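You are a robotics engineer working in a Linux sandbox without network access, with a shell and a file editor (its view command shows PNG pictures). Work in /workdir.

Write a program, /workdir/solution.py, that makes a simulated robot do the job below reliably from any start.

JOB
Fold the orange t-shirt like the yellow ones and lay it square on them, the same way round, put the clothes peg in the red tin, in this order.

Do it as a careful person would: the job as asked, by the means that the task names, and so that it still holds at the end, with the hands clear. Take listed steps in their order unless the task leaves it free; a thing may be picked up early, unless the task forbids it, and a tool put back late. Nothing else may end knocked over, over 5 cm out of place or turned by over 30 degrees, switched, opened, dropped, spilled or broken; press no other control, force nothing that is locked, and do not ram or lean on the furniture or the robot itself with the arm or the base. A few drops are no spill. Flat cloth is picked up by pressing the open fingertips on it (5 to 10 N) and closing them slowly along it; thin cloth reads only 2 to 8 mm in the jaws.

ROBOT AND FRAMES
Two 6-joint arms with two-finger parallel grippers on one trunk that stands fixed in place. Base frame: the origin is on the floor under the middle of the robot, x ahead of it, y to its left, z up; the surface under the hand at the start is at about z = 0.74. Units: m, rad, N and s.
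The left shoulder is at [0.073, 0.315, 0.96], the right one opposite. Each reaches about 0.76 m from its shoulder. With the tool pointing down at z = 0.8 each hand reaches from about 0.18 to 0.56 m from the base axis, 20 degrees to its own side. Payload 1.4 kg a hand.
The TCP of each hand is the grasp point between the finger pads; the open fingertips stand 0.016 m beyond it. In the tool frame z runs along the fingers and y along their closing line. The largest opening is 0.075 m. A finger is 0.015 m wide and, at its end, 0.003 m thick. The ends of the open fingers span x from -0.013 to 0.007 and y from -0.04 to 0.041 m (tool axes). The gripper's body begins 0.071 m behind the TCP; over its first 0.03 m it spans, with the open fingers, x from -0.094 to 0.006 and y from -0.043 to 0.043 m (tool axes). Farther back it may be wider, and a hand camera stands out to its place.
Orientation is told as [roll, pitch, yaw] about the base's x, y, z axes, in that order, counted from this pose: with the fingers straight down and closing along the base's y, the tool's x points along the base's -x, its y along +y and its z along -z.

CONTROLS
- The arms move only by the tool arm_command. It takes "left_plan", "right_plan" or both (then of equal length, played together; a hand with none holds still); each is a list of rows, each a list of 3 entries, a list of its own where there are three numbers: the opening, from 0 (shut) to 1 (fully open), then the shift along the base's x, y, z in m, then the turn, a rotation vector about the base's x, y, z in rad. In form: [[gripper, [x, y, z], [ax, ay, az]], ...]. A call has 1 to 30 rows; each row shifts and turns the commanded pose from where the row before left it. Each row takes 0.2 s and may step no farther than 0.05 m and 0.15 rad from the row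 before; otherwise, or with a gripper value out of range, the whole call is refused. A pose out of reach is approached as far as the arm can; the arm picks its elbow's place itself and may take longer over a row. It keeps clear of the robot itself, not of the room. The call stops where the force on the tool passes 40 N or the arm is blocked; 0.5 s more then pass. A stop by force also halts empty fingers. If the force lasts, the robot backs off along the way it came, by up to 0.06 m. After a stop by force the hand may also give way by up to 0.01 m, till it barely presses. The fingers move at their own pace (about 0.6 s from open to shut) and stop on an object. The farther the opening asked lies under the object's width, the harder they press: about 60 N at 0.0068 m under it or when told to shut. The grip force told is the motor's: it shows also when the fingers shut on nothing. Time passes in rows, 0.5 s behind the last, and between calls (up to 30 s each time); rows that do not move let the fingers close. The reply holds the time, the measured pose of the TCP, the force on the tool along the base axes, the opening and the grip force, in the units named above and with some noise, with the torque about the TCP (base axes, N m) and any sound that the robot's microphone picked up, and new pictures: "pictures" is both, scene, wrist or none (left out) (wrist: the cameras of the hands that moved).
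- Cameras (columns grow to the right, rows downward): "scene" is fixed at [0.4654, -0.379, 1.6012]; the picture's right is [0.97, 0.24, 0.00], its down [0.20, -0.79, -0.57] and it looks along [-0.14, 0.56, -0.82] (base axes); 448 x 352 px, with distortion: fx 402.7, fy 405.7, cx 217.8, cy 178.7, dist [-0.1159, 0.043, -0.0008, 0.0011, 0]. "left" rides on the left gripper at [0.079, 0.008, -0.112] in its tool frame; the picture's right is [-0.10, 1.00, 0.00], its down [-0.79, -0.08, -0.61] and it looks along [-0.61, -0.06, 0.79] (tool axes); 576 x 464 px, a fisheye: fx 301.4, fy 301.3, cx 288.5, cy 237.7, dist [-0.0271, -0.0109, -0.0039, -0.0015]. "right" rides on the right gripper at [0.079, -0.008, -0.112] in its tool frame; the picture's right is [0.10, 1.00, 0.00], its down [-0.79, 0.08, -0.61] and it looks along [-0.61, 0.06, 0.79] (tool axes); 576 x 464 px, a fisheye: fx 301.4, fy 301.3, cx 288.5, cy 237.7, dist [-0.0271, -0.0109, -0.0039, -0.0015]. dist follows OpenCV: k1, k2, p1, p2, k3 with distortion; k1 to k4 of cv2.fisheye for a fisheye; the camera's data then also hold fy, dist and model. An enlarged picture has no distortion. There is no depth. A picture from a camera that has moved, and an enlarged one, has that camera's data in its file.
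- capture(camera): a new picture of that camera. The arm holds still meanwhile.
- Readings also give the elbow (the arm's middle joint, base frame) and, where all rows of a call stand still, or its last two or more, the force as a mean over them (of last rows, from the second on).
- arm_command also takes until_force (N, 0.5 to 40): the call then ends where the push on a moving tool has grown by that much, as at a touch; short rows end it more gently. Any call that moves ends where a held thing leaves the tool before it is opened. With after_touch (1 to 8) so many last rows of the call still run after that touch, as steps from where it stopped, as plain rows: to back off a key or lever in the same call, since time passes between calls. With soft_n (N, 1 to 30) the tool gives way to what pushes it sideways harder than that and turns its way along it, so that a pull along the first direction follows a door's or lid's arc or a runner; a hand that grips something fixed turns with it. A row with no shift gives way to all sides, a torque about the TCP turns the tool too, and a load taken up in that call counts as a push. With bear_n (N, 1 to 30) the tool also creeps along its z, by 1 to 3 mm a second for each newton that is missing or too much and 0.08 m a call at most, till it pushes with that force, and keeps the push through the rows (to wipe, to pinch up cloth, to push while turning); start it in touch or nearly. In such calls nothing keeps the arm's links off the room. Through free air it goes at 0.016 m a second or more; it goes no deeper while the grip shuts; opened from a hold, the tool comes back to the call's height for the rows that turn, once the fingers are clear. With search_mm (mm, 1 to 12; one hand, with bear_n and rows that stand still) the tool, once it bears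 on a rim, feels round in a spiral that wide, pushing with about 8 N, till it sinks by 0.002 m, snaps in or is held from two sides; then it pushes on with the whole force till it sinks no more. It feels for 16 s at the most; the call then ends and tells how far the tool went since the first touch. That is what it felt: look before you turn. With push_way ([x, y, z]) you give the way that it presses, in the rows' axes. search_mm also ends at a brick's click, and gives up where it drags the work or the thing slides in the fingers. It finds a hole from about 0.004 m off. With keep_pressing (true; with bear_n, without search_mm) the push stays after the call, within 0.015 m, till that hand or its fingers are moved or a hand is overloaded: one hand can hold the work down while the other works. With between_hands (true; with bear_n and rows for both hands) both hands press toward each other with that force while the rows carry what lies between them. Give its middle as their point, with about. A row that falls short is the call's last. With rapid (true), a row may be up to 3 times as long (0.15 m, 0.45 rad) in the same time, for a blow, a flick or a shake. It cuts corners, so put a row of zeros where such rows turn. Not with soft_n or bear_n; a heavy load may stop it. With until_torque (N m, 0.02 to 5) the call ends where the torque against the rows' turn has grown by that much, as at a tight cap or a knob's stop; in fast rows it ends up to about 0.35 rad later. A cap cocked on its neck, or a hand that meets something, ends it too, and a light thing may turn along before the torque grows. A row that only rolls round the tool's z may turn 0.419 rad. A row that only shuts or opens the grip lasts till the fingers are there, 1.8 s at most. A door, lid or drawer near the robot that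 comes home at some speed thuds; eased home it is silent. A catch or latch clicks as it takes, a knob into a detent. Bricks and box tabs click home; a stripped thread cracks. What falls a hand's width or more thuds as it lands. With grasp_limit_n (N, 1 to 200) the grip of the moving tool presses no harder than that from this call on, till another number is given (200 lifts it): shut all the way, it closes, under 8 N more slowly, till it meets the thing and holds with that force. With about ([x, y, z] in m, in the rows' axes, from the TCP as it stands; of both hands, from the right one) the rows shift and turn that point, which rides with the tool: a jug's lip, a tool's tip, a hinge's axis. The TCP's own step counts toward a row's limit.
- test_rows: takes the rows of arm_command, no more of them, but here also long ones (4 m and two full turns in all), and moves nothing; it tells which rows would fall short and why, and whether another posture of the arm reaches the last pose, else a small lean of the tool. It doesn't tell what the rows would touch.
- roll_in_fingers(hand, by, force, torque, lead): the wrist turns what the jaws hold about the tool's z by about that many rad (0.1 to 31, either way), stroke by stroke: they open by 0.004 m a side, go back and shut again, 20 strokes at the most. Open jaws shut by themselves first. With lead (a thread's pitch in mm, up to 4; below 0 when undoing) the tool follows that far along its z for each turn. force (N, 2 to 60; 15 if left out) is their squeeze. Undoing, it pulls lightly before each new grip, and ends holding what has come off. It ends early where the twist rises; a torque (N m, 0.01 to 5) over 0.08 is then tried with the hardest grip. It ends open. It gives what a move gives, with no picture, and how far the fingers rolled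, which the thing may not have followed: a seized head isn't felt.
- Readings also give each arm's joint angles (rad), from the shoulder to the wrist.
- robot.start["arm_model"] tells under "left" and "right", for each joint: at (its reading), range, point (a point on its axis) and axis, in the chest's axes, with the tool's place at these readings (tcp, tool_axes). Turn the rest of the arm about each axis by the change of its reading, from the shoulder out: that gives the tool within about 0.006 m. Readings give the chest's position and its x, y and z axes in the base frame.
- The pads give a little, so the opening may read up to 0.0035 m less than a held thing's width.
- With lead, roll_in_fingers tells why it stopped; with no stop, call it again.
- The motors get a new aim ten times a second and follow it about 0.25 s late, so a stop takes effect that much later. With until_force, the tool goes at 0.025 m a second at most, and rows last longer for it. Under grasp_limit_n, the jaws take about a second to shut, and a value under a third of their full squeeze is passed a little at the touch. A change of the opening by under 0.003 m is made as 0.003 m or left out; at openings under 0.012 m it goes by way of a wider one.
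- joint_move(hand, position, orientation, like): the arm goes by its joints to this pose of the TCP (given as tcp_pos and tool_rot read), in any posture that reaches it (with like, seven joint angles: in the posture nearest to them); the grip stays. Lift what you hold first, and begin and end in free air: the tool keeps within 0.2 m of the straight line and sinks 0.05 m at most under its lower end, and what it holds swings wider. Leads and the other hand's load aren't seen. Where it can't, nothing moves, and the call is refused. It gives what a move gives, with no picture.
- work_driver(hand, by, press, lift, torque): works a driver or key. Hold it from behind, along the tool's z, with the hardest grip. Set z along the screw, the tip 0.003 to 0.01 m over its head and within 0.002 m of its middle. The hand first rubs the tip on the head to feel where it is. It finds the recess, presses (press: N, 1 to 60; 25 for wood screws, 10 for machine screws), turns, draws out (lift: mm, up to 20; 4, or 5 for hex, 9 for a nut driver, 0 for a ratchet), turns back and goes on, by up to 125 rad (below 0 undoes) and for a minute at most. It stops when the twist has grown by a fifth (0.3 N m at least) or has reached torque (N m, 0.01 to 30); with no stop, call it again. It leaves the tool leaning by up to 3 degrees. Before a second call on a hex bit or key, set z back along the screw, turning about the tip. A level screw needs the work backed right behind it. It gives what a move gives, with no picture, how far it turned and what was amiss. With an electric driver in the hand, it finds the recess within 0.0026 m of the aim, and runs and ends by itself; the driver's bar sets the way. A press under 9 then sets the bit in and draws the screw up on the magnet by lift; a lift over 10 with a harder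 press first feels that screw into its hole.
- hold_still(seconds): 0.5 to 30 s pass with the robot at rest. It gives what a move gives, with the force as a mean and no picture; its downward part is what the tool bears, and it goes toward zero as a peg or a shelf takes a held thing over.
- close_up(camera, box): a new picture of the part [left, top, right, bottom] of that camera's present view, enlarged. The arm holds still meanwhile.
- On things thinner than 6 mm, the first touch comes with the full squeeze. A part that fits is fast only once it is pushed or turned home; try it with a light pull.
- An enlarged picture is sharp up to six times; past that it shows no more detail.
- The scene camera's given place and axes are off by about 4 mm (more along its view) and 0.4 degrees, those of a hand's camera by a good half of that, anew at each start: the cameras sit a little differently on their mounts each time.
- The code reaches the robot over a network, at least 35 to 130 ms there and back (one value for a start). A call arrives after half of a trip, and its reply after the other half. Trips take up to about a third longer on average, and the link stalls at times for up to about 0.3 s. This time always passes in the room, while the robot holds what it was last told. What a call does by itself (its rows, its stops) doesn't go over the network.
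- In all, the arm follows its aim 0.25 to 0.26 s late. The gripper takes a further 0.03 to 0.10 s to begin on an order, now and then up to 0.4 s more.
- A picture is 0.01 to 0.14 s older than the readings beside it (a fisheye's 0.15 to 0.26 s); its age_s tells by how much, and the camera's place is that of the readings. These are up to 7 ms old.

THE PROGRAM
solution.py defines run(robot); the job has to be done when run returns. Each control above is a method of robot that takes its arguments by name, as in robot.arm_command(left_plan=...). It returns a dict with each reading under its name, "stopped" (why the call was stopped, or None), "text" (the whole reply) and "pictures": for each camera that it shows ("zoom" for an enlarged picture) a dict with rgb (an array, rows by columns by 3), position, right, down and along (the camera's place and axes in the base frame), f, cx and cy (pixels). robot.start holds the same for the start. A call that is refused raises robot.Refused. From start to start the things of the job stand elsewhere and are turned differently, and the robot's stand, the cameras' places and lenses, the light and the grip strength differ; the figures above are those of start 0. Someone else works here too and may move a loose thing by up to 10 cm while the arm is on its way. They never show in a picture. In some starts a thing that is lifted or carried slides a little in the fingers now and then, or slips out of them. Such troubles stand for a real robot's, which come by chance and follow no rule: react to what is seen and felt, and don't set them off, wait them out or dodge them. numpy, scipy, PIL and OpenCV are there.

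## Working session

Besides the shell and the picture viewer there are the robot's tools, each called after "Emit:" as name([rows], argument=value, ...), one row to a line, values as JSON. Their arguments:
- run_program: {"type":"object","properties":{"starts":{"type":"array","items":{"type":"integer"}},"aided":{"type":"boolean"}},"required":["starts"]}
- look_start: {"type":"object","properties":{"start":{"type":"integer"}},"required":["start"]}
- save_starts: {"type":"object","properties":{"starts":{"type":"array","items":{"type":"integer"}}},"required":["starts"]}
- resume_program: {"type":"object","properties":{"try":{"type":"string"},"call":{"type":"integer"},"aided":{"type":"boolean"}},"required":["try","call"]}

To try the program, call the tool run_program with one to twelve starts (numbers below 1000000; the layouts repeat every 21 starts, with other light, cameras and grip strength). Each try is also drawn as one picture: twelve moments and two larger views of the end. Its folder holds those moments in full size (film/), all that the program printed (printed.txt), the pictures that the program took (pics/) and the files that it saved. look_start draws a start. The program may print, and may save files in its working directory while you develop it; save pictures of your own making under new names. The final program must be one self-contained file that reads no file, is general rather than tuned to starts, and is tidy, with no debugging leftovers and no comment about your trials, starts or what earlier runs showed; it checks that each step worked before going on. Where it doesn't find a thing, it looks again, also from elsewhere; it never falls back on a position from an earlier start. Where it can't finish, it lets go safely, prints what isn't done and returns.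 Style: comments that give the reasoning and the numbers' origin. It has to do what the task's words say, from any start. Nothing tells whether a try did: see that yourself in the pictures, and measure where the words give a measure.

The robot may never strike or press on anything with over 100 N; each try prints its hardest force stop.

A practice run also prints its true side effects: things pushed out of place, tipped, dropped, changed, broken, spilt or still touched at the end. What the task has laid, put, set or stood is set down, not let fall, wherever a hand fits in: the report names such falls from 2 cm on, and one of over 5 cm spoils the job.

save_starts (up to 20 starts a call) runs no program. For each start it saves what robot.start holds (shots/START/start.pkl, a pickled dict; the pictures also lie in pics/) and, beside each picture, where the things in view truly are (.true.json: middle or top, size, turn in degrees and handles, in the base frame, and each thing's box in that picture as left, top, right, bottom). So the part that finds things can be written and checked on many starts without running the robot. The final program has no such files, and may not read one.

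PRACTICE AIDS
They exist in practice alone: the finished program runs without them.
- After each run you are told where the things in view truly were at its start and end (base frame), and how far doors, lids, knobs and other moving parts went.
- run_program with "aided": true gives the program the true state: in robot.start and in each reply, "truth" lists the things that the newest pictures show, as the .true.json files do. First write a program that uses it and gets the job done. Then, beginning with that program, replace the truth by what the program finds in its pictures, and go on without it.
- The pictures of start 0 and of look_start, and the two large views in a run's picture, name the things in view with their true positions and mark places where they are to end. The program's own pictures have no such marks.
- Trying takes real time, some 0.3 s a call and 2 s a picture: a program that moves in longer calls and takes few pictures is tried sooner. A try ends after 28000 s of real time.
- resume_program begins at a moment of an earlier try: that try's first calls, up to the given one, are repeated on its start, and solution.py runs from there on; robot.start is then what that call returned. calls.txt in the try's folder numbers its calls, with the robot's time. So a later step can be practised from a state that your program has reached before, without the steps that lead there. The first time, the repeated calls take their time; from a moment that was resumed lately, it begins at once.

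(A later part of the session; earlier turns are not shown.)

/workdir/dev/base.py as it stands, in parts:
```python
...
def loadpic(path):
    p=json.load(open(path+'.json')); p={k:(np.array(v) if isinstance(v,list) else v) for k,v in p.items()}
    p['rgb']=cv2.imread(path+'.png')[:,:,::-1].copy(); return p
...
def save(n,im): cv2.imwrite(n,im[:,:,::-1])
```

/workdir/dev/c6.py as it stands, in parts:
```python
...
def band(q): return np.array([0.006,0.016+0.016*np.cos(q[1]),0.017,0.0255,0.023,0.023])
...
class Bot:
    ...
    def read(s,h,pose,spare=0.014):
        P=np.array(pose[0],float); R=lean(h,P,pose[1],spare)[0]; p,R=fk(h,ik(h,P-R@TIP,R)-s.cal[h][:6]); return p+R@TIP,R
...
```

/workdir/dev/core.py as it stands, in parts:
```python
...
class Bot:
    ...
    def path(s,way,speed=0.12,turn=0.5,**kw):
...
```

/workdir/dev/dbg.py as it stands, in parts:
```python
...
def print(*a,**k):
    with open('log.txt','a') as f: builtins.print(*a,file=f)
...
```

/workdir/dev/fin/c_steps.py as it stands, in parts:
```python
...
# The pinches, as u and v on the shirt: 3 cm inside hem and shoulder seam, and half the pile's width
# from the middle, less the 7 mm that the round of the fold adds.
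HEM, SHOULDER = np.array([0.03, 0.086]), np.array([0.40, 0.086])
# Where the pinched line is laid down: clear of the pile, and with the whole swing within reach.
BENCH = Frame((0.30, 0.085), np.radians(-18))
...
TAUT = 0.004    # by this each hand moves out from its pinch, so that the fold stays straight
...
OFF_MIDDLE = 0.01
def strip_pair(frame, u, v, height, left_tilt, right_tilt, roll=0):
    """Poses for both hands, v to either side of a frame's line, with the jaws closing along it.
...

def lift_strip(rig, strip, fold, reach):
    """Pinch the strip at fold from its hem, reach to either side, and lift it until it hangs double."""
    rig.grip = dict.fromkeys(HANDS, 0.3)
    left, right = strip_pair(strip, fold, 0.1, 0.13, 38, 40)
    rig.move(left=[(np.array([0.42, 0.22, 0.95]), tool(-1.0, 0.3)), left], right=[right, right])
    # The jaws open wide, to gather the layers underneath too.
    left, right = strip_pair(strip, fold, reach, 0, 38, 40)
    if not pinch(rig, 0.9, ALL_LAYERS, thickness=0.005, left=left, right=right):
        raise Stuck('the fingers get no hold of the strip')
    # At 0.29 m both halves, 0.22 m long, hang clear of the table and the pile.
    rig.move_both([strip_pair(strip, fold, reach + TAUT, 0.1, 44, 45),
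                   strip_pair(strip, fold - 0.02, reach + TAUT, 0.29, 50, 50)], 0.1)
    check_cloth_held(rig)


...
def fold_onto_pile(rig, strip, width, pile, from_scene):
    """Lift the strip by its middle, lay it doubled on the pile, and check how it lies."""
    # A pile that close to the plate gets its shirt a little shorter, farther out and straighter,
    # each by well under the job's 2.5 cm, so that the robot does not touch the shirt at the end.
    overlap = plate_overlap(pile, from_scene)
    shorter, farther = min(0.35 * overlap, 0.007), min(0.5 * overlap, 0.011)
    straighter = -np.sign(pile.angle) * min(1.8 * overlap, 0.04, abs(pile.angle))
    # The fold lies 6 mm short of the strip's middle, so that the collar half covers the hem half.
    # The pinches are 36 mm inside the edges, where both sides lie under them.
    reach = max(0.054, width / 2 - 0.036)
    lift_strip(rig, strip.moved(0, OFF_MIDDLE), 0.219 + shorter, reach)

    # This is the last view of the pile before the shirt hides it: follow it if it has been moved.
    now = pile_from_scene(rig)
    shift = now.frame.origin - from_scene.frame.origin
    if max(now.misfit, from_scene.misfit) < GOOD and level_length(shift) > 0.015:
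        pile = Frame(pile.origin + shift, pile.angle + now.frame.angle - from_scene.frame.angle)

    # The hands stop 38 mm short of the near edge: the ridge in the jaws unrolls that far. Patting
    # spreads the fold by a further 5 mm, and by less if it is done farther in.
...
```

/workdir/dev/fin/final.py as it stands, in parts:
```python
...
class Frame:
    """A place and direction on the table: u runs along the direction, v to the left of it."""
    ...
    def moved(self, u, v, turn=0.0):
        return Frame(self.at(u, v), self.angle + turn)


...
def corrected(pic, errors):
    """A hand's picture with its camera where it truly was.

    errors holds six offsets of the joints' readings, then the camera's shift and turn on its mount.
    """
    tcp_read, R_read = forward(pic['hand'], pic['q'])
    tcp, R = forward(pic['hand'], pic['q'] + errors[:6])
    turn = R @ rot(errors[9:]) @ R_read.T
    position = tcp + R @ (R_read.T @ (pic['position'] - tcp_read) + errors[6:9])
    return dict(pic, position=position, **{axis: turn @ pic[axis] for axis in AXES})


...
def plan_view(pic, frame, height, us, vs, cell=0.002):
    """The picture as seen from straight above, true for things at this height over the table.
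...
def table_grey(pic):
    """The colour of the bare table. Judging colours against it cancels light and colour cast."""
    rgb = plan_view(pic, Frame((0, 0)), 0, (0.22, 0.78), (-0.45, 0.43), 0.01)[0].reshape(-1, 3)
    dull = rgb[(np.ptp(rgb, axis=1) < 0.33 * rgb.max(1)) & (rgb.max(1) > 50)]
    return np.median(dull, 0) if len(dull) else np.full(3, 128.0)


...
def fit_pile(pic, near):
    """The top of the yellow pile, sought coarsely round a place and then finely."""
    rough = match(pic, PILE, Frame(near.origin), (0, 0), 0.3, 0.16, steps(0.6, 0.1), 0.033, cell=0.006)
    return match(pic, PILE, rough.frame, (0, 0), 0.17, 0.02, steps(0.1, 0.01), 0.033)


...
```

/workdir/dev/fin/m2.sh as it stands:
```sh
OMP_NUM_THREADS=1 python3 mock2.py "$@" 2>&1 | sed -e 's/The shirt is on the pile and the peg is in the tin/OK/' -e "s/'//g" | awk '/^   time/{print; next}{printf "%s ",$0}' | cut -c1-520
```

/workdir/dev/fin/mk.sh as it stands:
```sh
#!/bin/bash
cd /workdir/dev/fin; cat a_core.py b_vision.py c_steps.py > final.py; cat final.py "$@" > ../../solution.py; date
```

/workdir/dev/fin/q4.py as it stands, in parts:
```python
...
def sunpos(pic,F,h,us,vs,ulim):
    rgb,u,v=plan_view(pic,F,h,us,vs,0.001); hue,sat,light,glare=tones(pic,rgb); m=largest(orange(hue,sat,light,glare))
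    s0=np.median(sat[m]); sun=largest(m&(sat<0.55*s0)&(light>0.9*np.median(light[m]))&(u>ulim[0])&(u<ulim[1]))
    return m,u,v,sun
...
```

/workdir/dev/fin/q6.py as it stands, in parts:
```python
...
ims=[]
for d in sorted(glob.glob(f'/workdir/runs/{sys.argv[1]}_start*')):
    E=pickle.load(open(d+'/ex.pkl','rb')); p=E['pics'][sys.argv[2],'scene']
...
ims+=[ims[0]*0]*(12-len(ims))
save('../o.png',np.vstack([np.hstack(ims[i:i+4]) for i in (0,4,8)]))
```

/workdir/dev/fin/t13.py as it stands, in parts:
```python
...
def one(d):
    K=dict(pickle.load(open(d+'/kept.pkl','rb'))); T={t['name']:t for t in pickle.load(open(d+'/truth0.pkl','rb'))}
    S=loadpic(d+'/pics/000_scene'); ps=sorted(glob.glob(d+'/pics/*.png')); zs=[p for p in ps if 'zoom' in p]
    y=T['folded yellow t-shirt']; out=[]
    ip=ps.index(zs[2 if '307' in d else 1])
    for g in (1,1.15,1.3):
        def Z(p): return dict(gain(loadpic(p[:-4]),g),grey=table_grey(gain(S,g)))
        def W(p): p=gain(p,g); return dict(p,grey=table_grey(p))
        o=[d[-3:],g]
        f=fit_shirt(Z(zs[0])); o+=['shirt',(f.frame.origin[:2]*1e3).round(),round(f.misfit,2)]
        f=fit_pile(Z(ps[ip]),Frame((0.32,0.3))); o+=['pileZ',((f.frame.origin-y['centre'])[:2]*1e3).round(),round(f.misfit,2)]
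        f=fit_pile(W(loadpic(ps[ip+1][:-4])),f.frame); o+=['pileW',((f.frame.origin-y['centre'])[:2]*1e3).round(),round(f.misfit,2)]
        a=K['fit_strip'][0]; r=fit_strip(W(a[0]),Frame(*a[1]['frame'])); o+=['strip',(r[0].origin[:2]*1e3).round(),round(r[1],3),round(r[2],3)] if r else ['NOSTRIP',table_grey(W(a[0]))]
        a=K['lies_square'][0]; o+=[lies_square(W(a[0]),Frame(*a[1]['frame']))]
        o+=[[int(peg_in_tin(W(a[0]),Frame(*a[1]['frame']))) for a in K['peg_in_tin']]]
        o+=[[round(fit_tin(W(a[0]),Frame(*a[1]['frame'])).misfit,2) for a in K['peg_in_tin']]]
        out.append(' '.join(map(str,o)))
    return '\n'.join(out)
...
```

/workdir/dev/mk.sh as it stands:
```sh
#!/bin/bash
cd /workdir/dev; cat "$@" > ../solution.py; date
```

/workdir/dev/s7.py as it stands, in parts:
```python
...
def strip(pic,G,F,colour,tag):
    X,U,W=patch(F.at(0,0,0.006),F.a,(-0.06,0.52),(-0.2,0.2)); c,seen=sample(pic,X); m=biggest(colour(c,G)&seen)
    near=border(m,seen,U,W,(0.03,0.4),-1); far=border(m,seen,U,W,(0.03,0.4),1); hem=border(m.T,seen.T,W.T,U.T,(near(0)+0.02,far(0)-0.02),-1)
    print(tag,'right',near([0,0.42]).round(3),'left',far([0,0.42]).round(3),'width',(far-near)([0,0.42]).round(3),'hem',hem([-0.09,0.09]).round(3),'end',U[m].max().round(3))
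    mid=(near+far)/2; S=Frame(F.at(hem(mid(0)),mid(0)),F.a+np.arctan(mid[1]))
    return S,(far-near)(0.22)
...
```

```bash
cd /workdir/dev/fin; cp final.py final_run37.py; cp c_steps.py c_steps_run37.py; grep -n "def loadpic" -A14 ../base.py; cat > p1.py <<'E'
"p1.py RUN: packet against pile, from a plain run's own pictures (same pose before and after)"
import sys,glob,os; sys.path.insert(0,'..')
from base import loadpic,save
from final import *
from q4 import sunpos
ims=[]
for d in sorted(glob.glob(f'/workdir/runs/{sys.argv[1]}_start*')):
    P=sorted(glob.glob(d+'/pics/*.png')); z=[i for i,p in enumerate(P) if 'zoom' in p]
    calls=open(d+'/calls.txt').read()
    def L(p):
        pic=loadpic(p[:-4]); pic['grey']=table_grey(pic); return pic
    k=[i for i in z if 'right' in P[i-1] and i>10]      # zooms that follow a right-hand picture: pile, then pile again
    before=[p for p in P[k[-2]:k[-1]] if 'left' in p][-1]; after=[p for p in P[k[-1]:] if 'left' in p][0]
    a,b=L(before),L(after); F=fit_pile(a,Frame((0.32,0.32))).frame
    M,U,V,S=sunpos(b,F,0.057,(-0.17,0.17),(-0.17,0.17),(-0.05,0.07))
    e=lambda m,X:np.percentile(X[m],[0.3,99.7])*1e3
    cu=e(M,U); cv=e(M,V); band=lambda lo,hi:e(M&(U>lo)&(U<hi),V)
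    far,near=band(0.04,0.085),band(-0.08,-0.035)
    print(d[-3:],'u %5.0f %4.0f len %4.0f | v %5.0f %4.0f width %4.0f | far %5.0f %4.0f near %5.0f %4.0f | sun %4.0f | cam shift %.0f'%(*cu,np.ptp(cu),*cv,np.ptp(cv),*far,*near,V[S].mean()*1e3,np.linalg.norm(a['position']-b['position'])*1e3))
    rgb=plan_view(b,F,0.057,(-0.17,0.17),(-0.14,0.14),0.001)[0][::-1,::-1].copy()
    cv2.rectangle(rgb,(140-95,170-115),(140+95,170+115),(0,255,255),1); cv2.putText(rgb,d[-3:],(3,14),0,0.5,(255,255,255),1); ims.append(rgb)
ims+=[ims[0]*0]*(12-len(ims))
save('../o.png',np.vstack([np.hstack(ims[:6]),np.hstack(ims[6:])]))
E
python3 p1.py 037
```

```text
11:def loadpic(path):
12-    p=json.load(open(path+'.json')); p={k:(np.array(v) if isinstance(v,list) else v) for k,v in p.items()}
13-    p['rgb']=cv2.imread(path+'.png')[:,:,::-1].copy(); return p
14-def project(p,X):
15-    d=np.asarray(X,float)-p['position']
16-    x,y,z=d@p['right'],d@p['down'],d@p['along']
17-    fy=p.get('fy',p['f'])
18-    if p.get('model')=='fisheye':
19-        r=np.hypot(x,y); t=np.arctan2(r,z); k=p['dist']
20-        td=t*(1+k[0]*t**2+k[1]*t**4+k[2]*t**6+k[3]*t**8); s=td/np.maximum(r,1e-9)
21-        u,v=x*s,y*s; ok=t<1.15
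22-    else:
23-        ok=z>0.01; z=np.where(ok,z,1); u,v=x/z,y/z
24-        if 'dist' in p and p.get('model')=='radial':
25-            k1,k2,p1,p2,k3=p['dist']; r2=u*u+v*v; ok=ok&(r2<1.2); g=1+k1*r2+k2*r2**2+k3*r2**3
420 u  -115  108 len  223 | v   -86   89 width  175 | far   -86   85 near   -79   90 | sun  -37 | cam shift 7
421 u  -108  114 len  222 | v   -93   88 width  181 | far   -92   90 near   -91   83 | sun  -39 | cam shift 7
422 u  -105  117 len  222 | v  -103   92 width  195 | far  -105   87 near   -87   92 | sun  -45 | cam shift 17
423 u  -108  122 len  230 | v  -112   83 width  195 | far  -114   85 near   -98   80 | sun  -48 | cam shift 14
424 u  -109  115 len  224 | v   -89   97 width  186 | far   -91   98 near   -82   84 | sun  -32 | cam shift 8
425 u   -97  121 len  218 | v   -96   97 width  193 | far   -95   98 near  -100   77 | sun  -28 | cam shift 20
426 u  -104  147 len  251 | v  -105   92 width  197 | far  -105   93 near   -97   82 | sun  -39 | cam shift 10
427 u  -109  112 len  221 | v   -91   89 width  180 | far   -92   85 near   -86   88 | sun  -39 | cam shift 5
428 u  -114  109 len  223 | v   -96   78 width  174 | far   -94   80 near   -96   76 | sun  -49 | cam shift 16
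429 u  -109  111 len  220 | v   -97   97 width  194 | far   -99   99 near   -81   96 | sun  -33 | cam shift 14
430 u  -115  110 len  225 | v   -88  101 width  189 | far   -88  103 near   -86   95 | sun  -32 | cam shift 30
431 u  -110  114 len  224 | v   -89   91 width  180 | far   -91   93 near   -86   77 | sun  -31 | cam shift 8
```

View /workdir/dev/o.png

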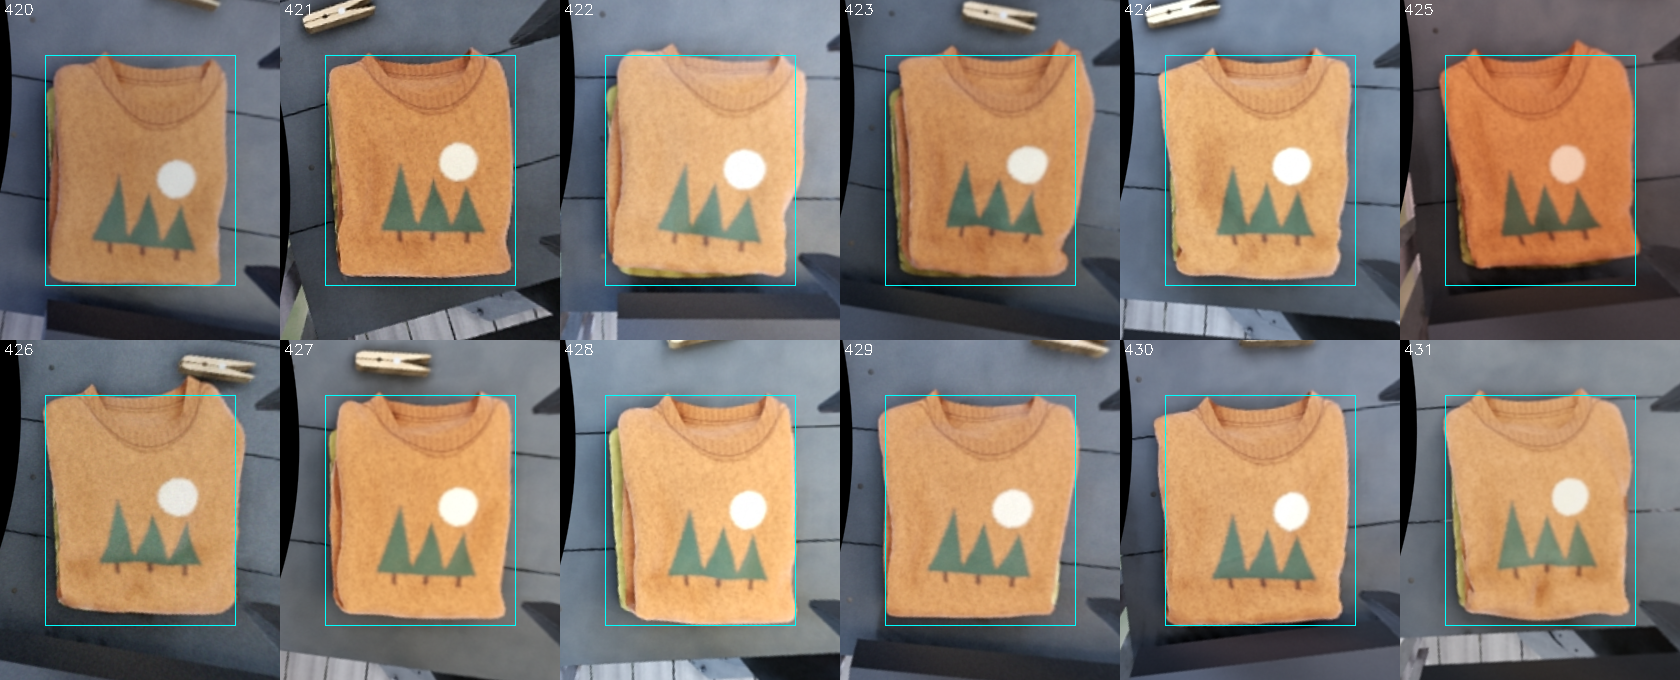

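```bash
cd /workdir/dev/fin; python3 - <<'E'
def sub(f,pairs):
    s=open(f).read()
    for a,b in pairs:
        assert s.count(a)==1,(f,a,s.count(a))
        s=s.replace(a,b)
    open(f,'w').write(s)
sub('c_steps.py',[
('''def lift_strip(rig, strip, fold, reach):
    """Pinch the strip at fold from its hem, reach to either side, and lift it until it hangs double."""
''','''def lift_strip(rig, fold, reach):
    """Pinch the strip at reach to either side of the fold's frame, and lift it until it hangs double."""
'''),
("strip_pair(strip, fold, 0.1, 0.13, 38, 40)","strip_pair(fold, 0, 0.1, 0.13, 38, 40)"),
("strip_pair(strip, fold, reach, 0, 38, 40)","strip_pair(fold, 0, reach, 0, 38, 40)"),
("strip_pair(strip, fold, reach + TAUT, 0.1, 44, 45)","strip_pair(fold, 0, reach + TAUT, 0.1, 44, 45)"),
("strip_pair(strip, fold - 0.02, reach + TAUT, 0.29, 50, 50)","strip_pair(fold, -0.02, reach + TAUT, 0.29, 50, 50)"),
("""    # The fold lies 6 mm short of the strip's middle, so that the collar half covers the hem half.
    # The pinches are 36 mm inside the edges, where both sides lie under them.
    reach = max(0.054, width / 2 - 0.036)
    lift_strip(rig, strip.moved(0, OFF_MIDDLE), 0.219 + shorter, reach)
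""","""    # The fold lies 6 mm short of the strip's middle, so that the collar half covers the hem half. Its
    # line is turned a little, since the left hand, when pressing, ends 2 mm nearer the hem than the right.
    fold = strip.moved(0.219 + shorter, OFF_MIDDLE, -0.02)
    # The pinches are some 36 mm inside the edges, where both sides lie under them.
    reach = max(0.054, width / 2 - 0.036)
    lift_strip(rig, fold, reach)
"""),
("""# from the middle, less the 7 mm that the round of the fold adds.
HEM, SHOULDER = np.array([0.03, 0.086]), np.array([0.40, 0.086])
""","""# from the middle, less the 8 mm that the round of the fold adds; at the shoulder the sleeve adds 3 more.
HEM, SHOULDER = np.array([0.03, 0.086]), np.array([0.40, 0.083])
"""),
])
E
./mk.sh w1.py; awk 'length>110{print FILENAME":"FNR}' final.py; bash m2.sh 2,16,17 | cut -c1-400
```

```text
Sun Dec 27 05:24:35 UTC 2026
2 : TIGHT pinch:836 {arms: 15}; TIGHT pinch:837 {arms: 15}; TIGHT pinch:841 {arms: 15}; TIGHT lift_strip:1082 {arms: 17}; TIGHT lay_strip:1099 {left: 19, right: 13}; TIGHT lay_strip:1101 {left: 19, right: 13}; TIGHT lay_strip:1102 {left: 16, right: 10}; OK.    time 162 calls 108
16 : TIGHT pinch:836 {arms: 14}; TIGHT pinch:837 {arms: 14}; TIGHT pinch:841 {arms: 15}; TIGHT lift_strip:1082 {arms: 17}; TIGHT lay_strip:1099 {right: 5}; TIGHT lay_strip:1101 {right: 5}; TIGHT lay_strip:1102 {right: 11}; OK.    time 160 calls 108
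17 : TIGHT pinch:836 {arms: 14}; TIGHT pinch:837 {arms: 14}; TIGHT pinch:841 {arms: 15}; TIGHT lift_strip:1082 {arms: 17}; OK.    time 162 calls 108
```

```bash
cd /workdir/dev/fin && ./mk.sh && wc -l /workdir/solution.py && diff final.py /workdir/solution.py && echo same; diff c_steps_run37.py c_steps.py; python3 -c "import ast;ast.parse(open('/workdir/solution.py').read())"
```

```text
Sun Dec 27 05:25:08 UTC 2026
1325 /workdir/solution.py
same
121,122c121,122
< # from the middle, less the 7 mm that the round of the fold adds.
< HEM, SHOULDER = np.array([0.03, 0.086]), np.array([0.40, 0.086])
---
> # from the middle, less the 8 mm that the round of the fold adds; at the shoulder the sleeve adds 3 more.
> HEM, SHOULDER = np.array([0.03, 0.086]), np.array([0.40, 0.083])
335,336c335,336
< def lift_strip(rig, strip, fold, reach):
<     """Pinch the strip at fold from its hem, reach to either side, and lift it until it hangs double."""
---
> def lift_strip(rig, fold, reach):
>     """Pinch the strip at reach to either side of the fold's frame, and lift it until it hangs double."""
338c338
<     left, right = strip_pair(strip, fold, 0.1, 0.13, 38, 40)
---
>     left, right = strip_pair(fold, 0, 0.1, 0.13, 38, 40)
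341c341
<     left, right = strip_pair(strip, fold, reach, 0, 38, 40)
---
>     left, right = strip_pair(fold, 0, reach, 0, 38, 40)
345,346c345,346
<     rig.move_both([strip_pair(strip, fold, reach + TAUT, 0.1, 44, 45),
<                    strip_pair(strip, fold - 0.02, reach + TAUT, 0.29, 50, 50)], 0.1)
---
>     rig.move_both([strip_pair(fold, 0, reach + TAUT, 0.1, 44, 45),
>                    strip_pair(fold, -0.02, reach + TAUT, 0.29, 50, 50)], 0.1)
386,387c386,389
<     # The fold lies 6 mm short of the strip's middle, so that the collar half covers the hem half.
<     # The pinches are 36 mm inside the edges, where both sides lie under them.
---
>     # The fold lies 6 mm short of the strip's middle, so that the collar half covers the hem half. Its
>     # line is turned a little, since the left hand, when pressing, ends 2 mm nearer the hem than the right.
>     fold = strip.moved(0.219 + shorter, OFF_MIDDLE, -0.02)
>     # The pinches are some 36 mm inside the edges, where both sides lie under them.
389c391
<     lift_strip(rig, strip.moved(0, OFF_MIDDLE), 0.219 + shorter, reach)
---
>     lift_strip(rig, fold, reach)
```

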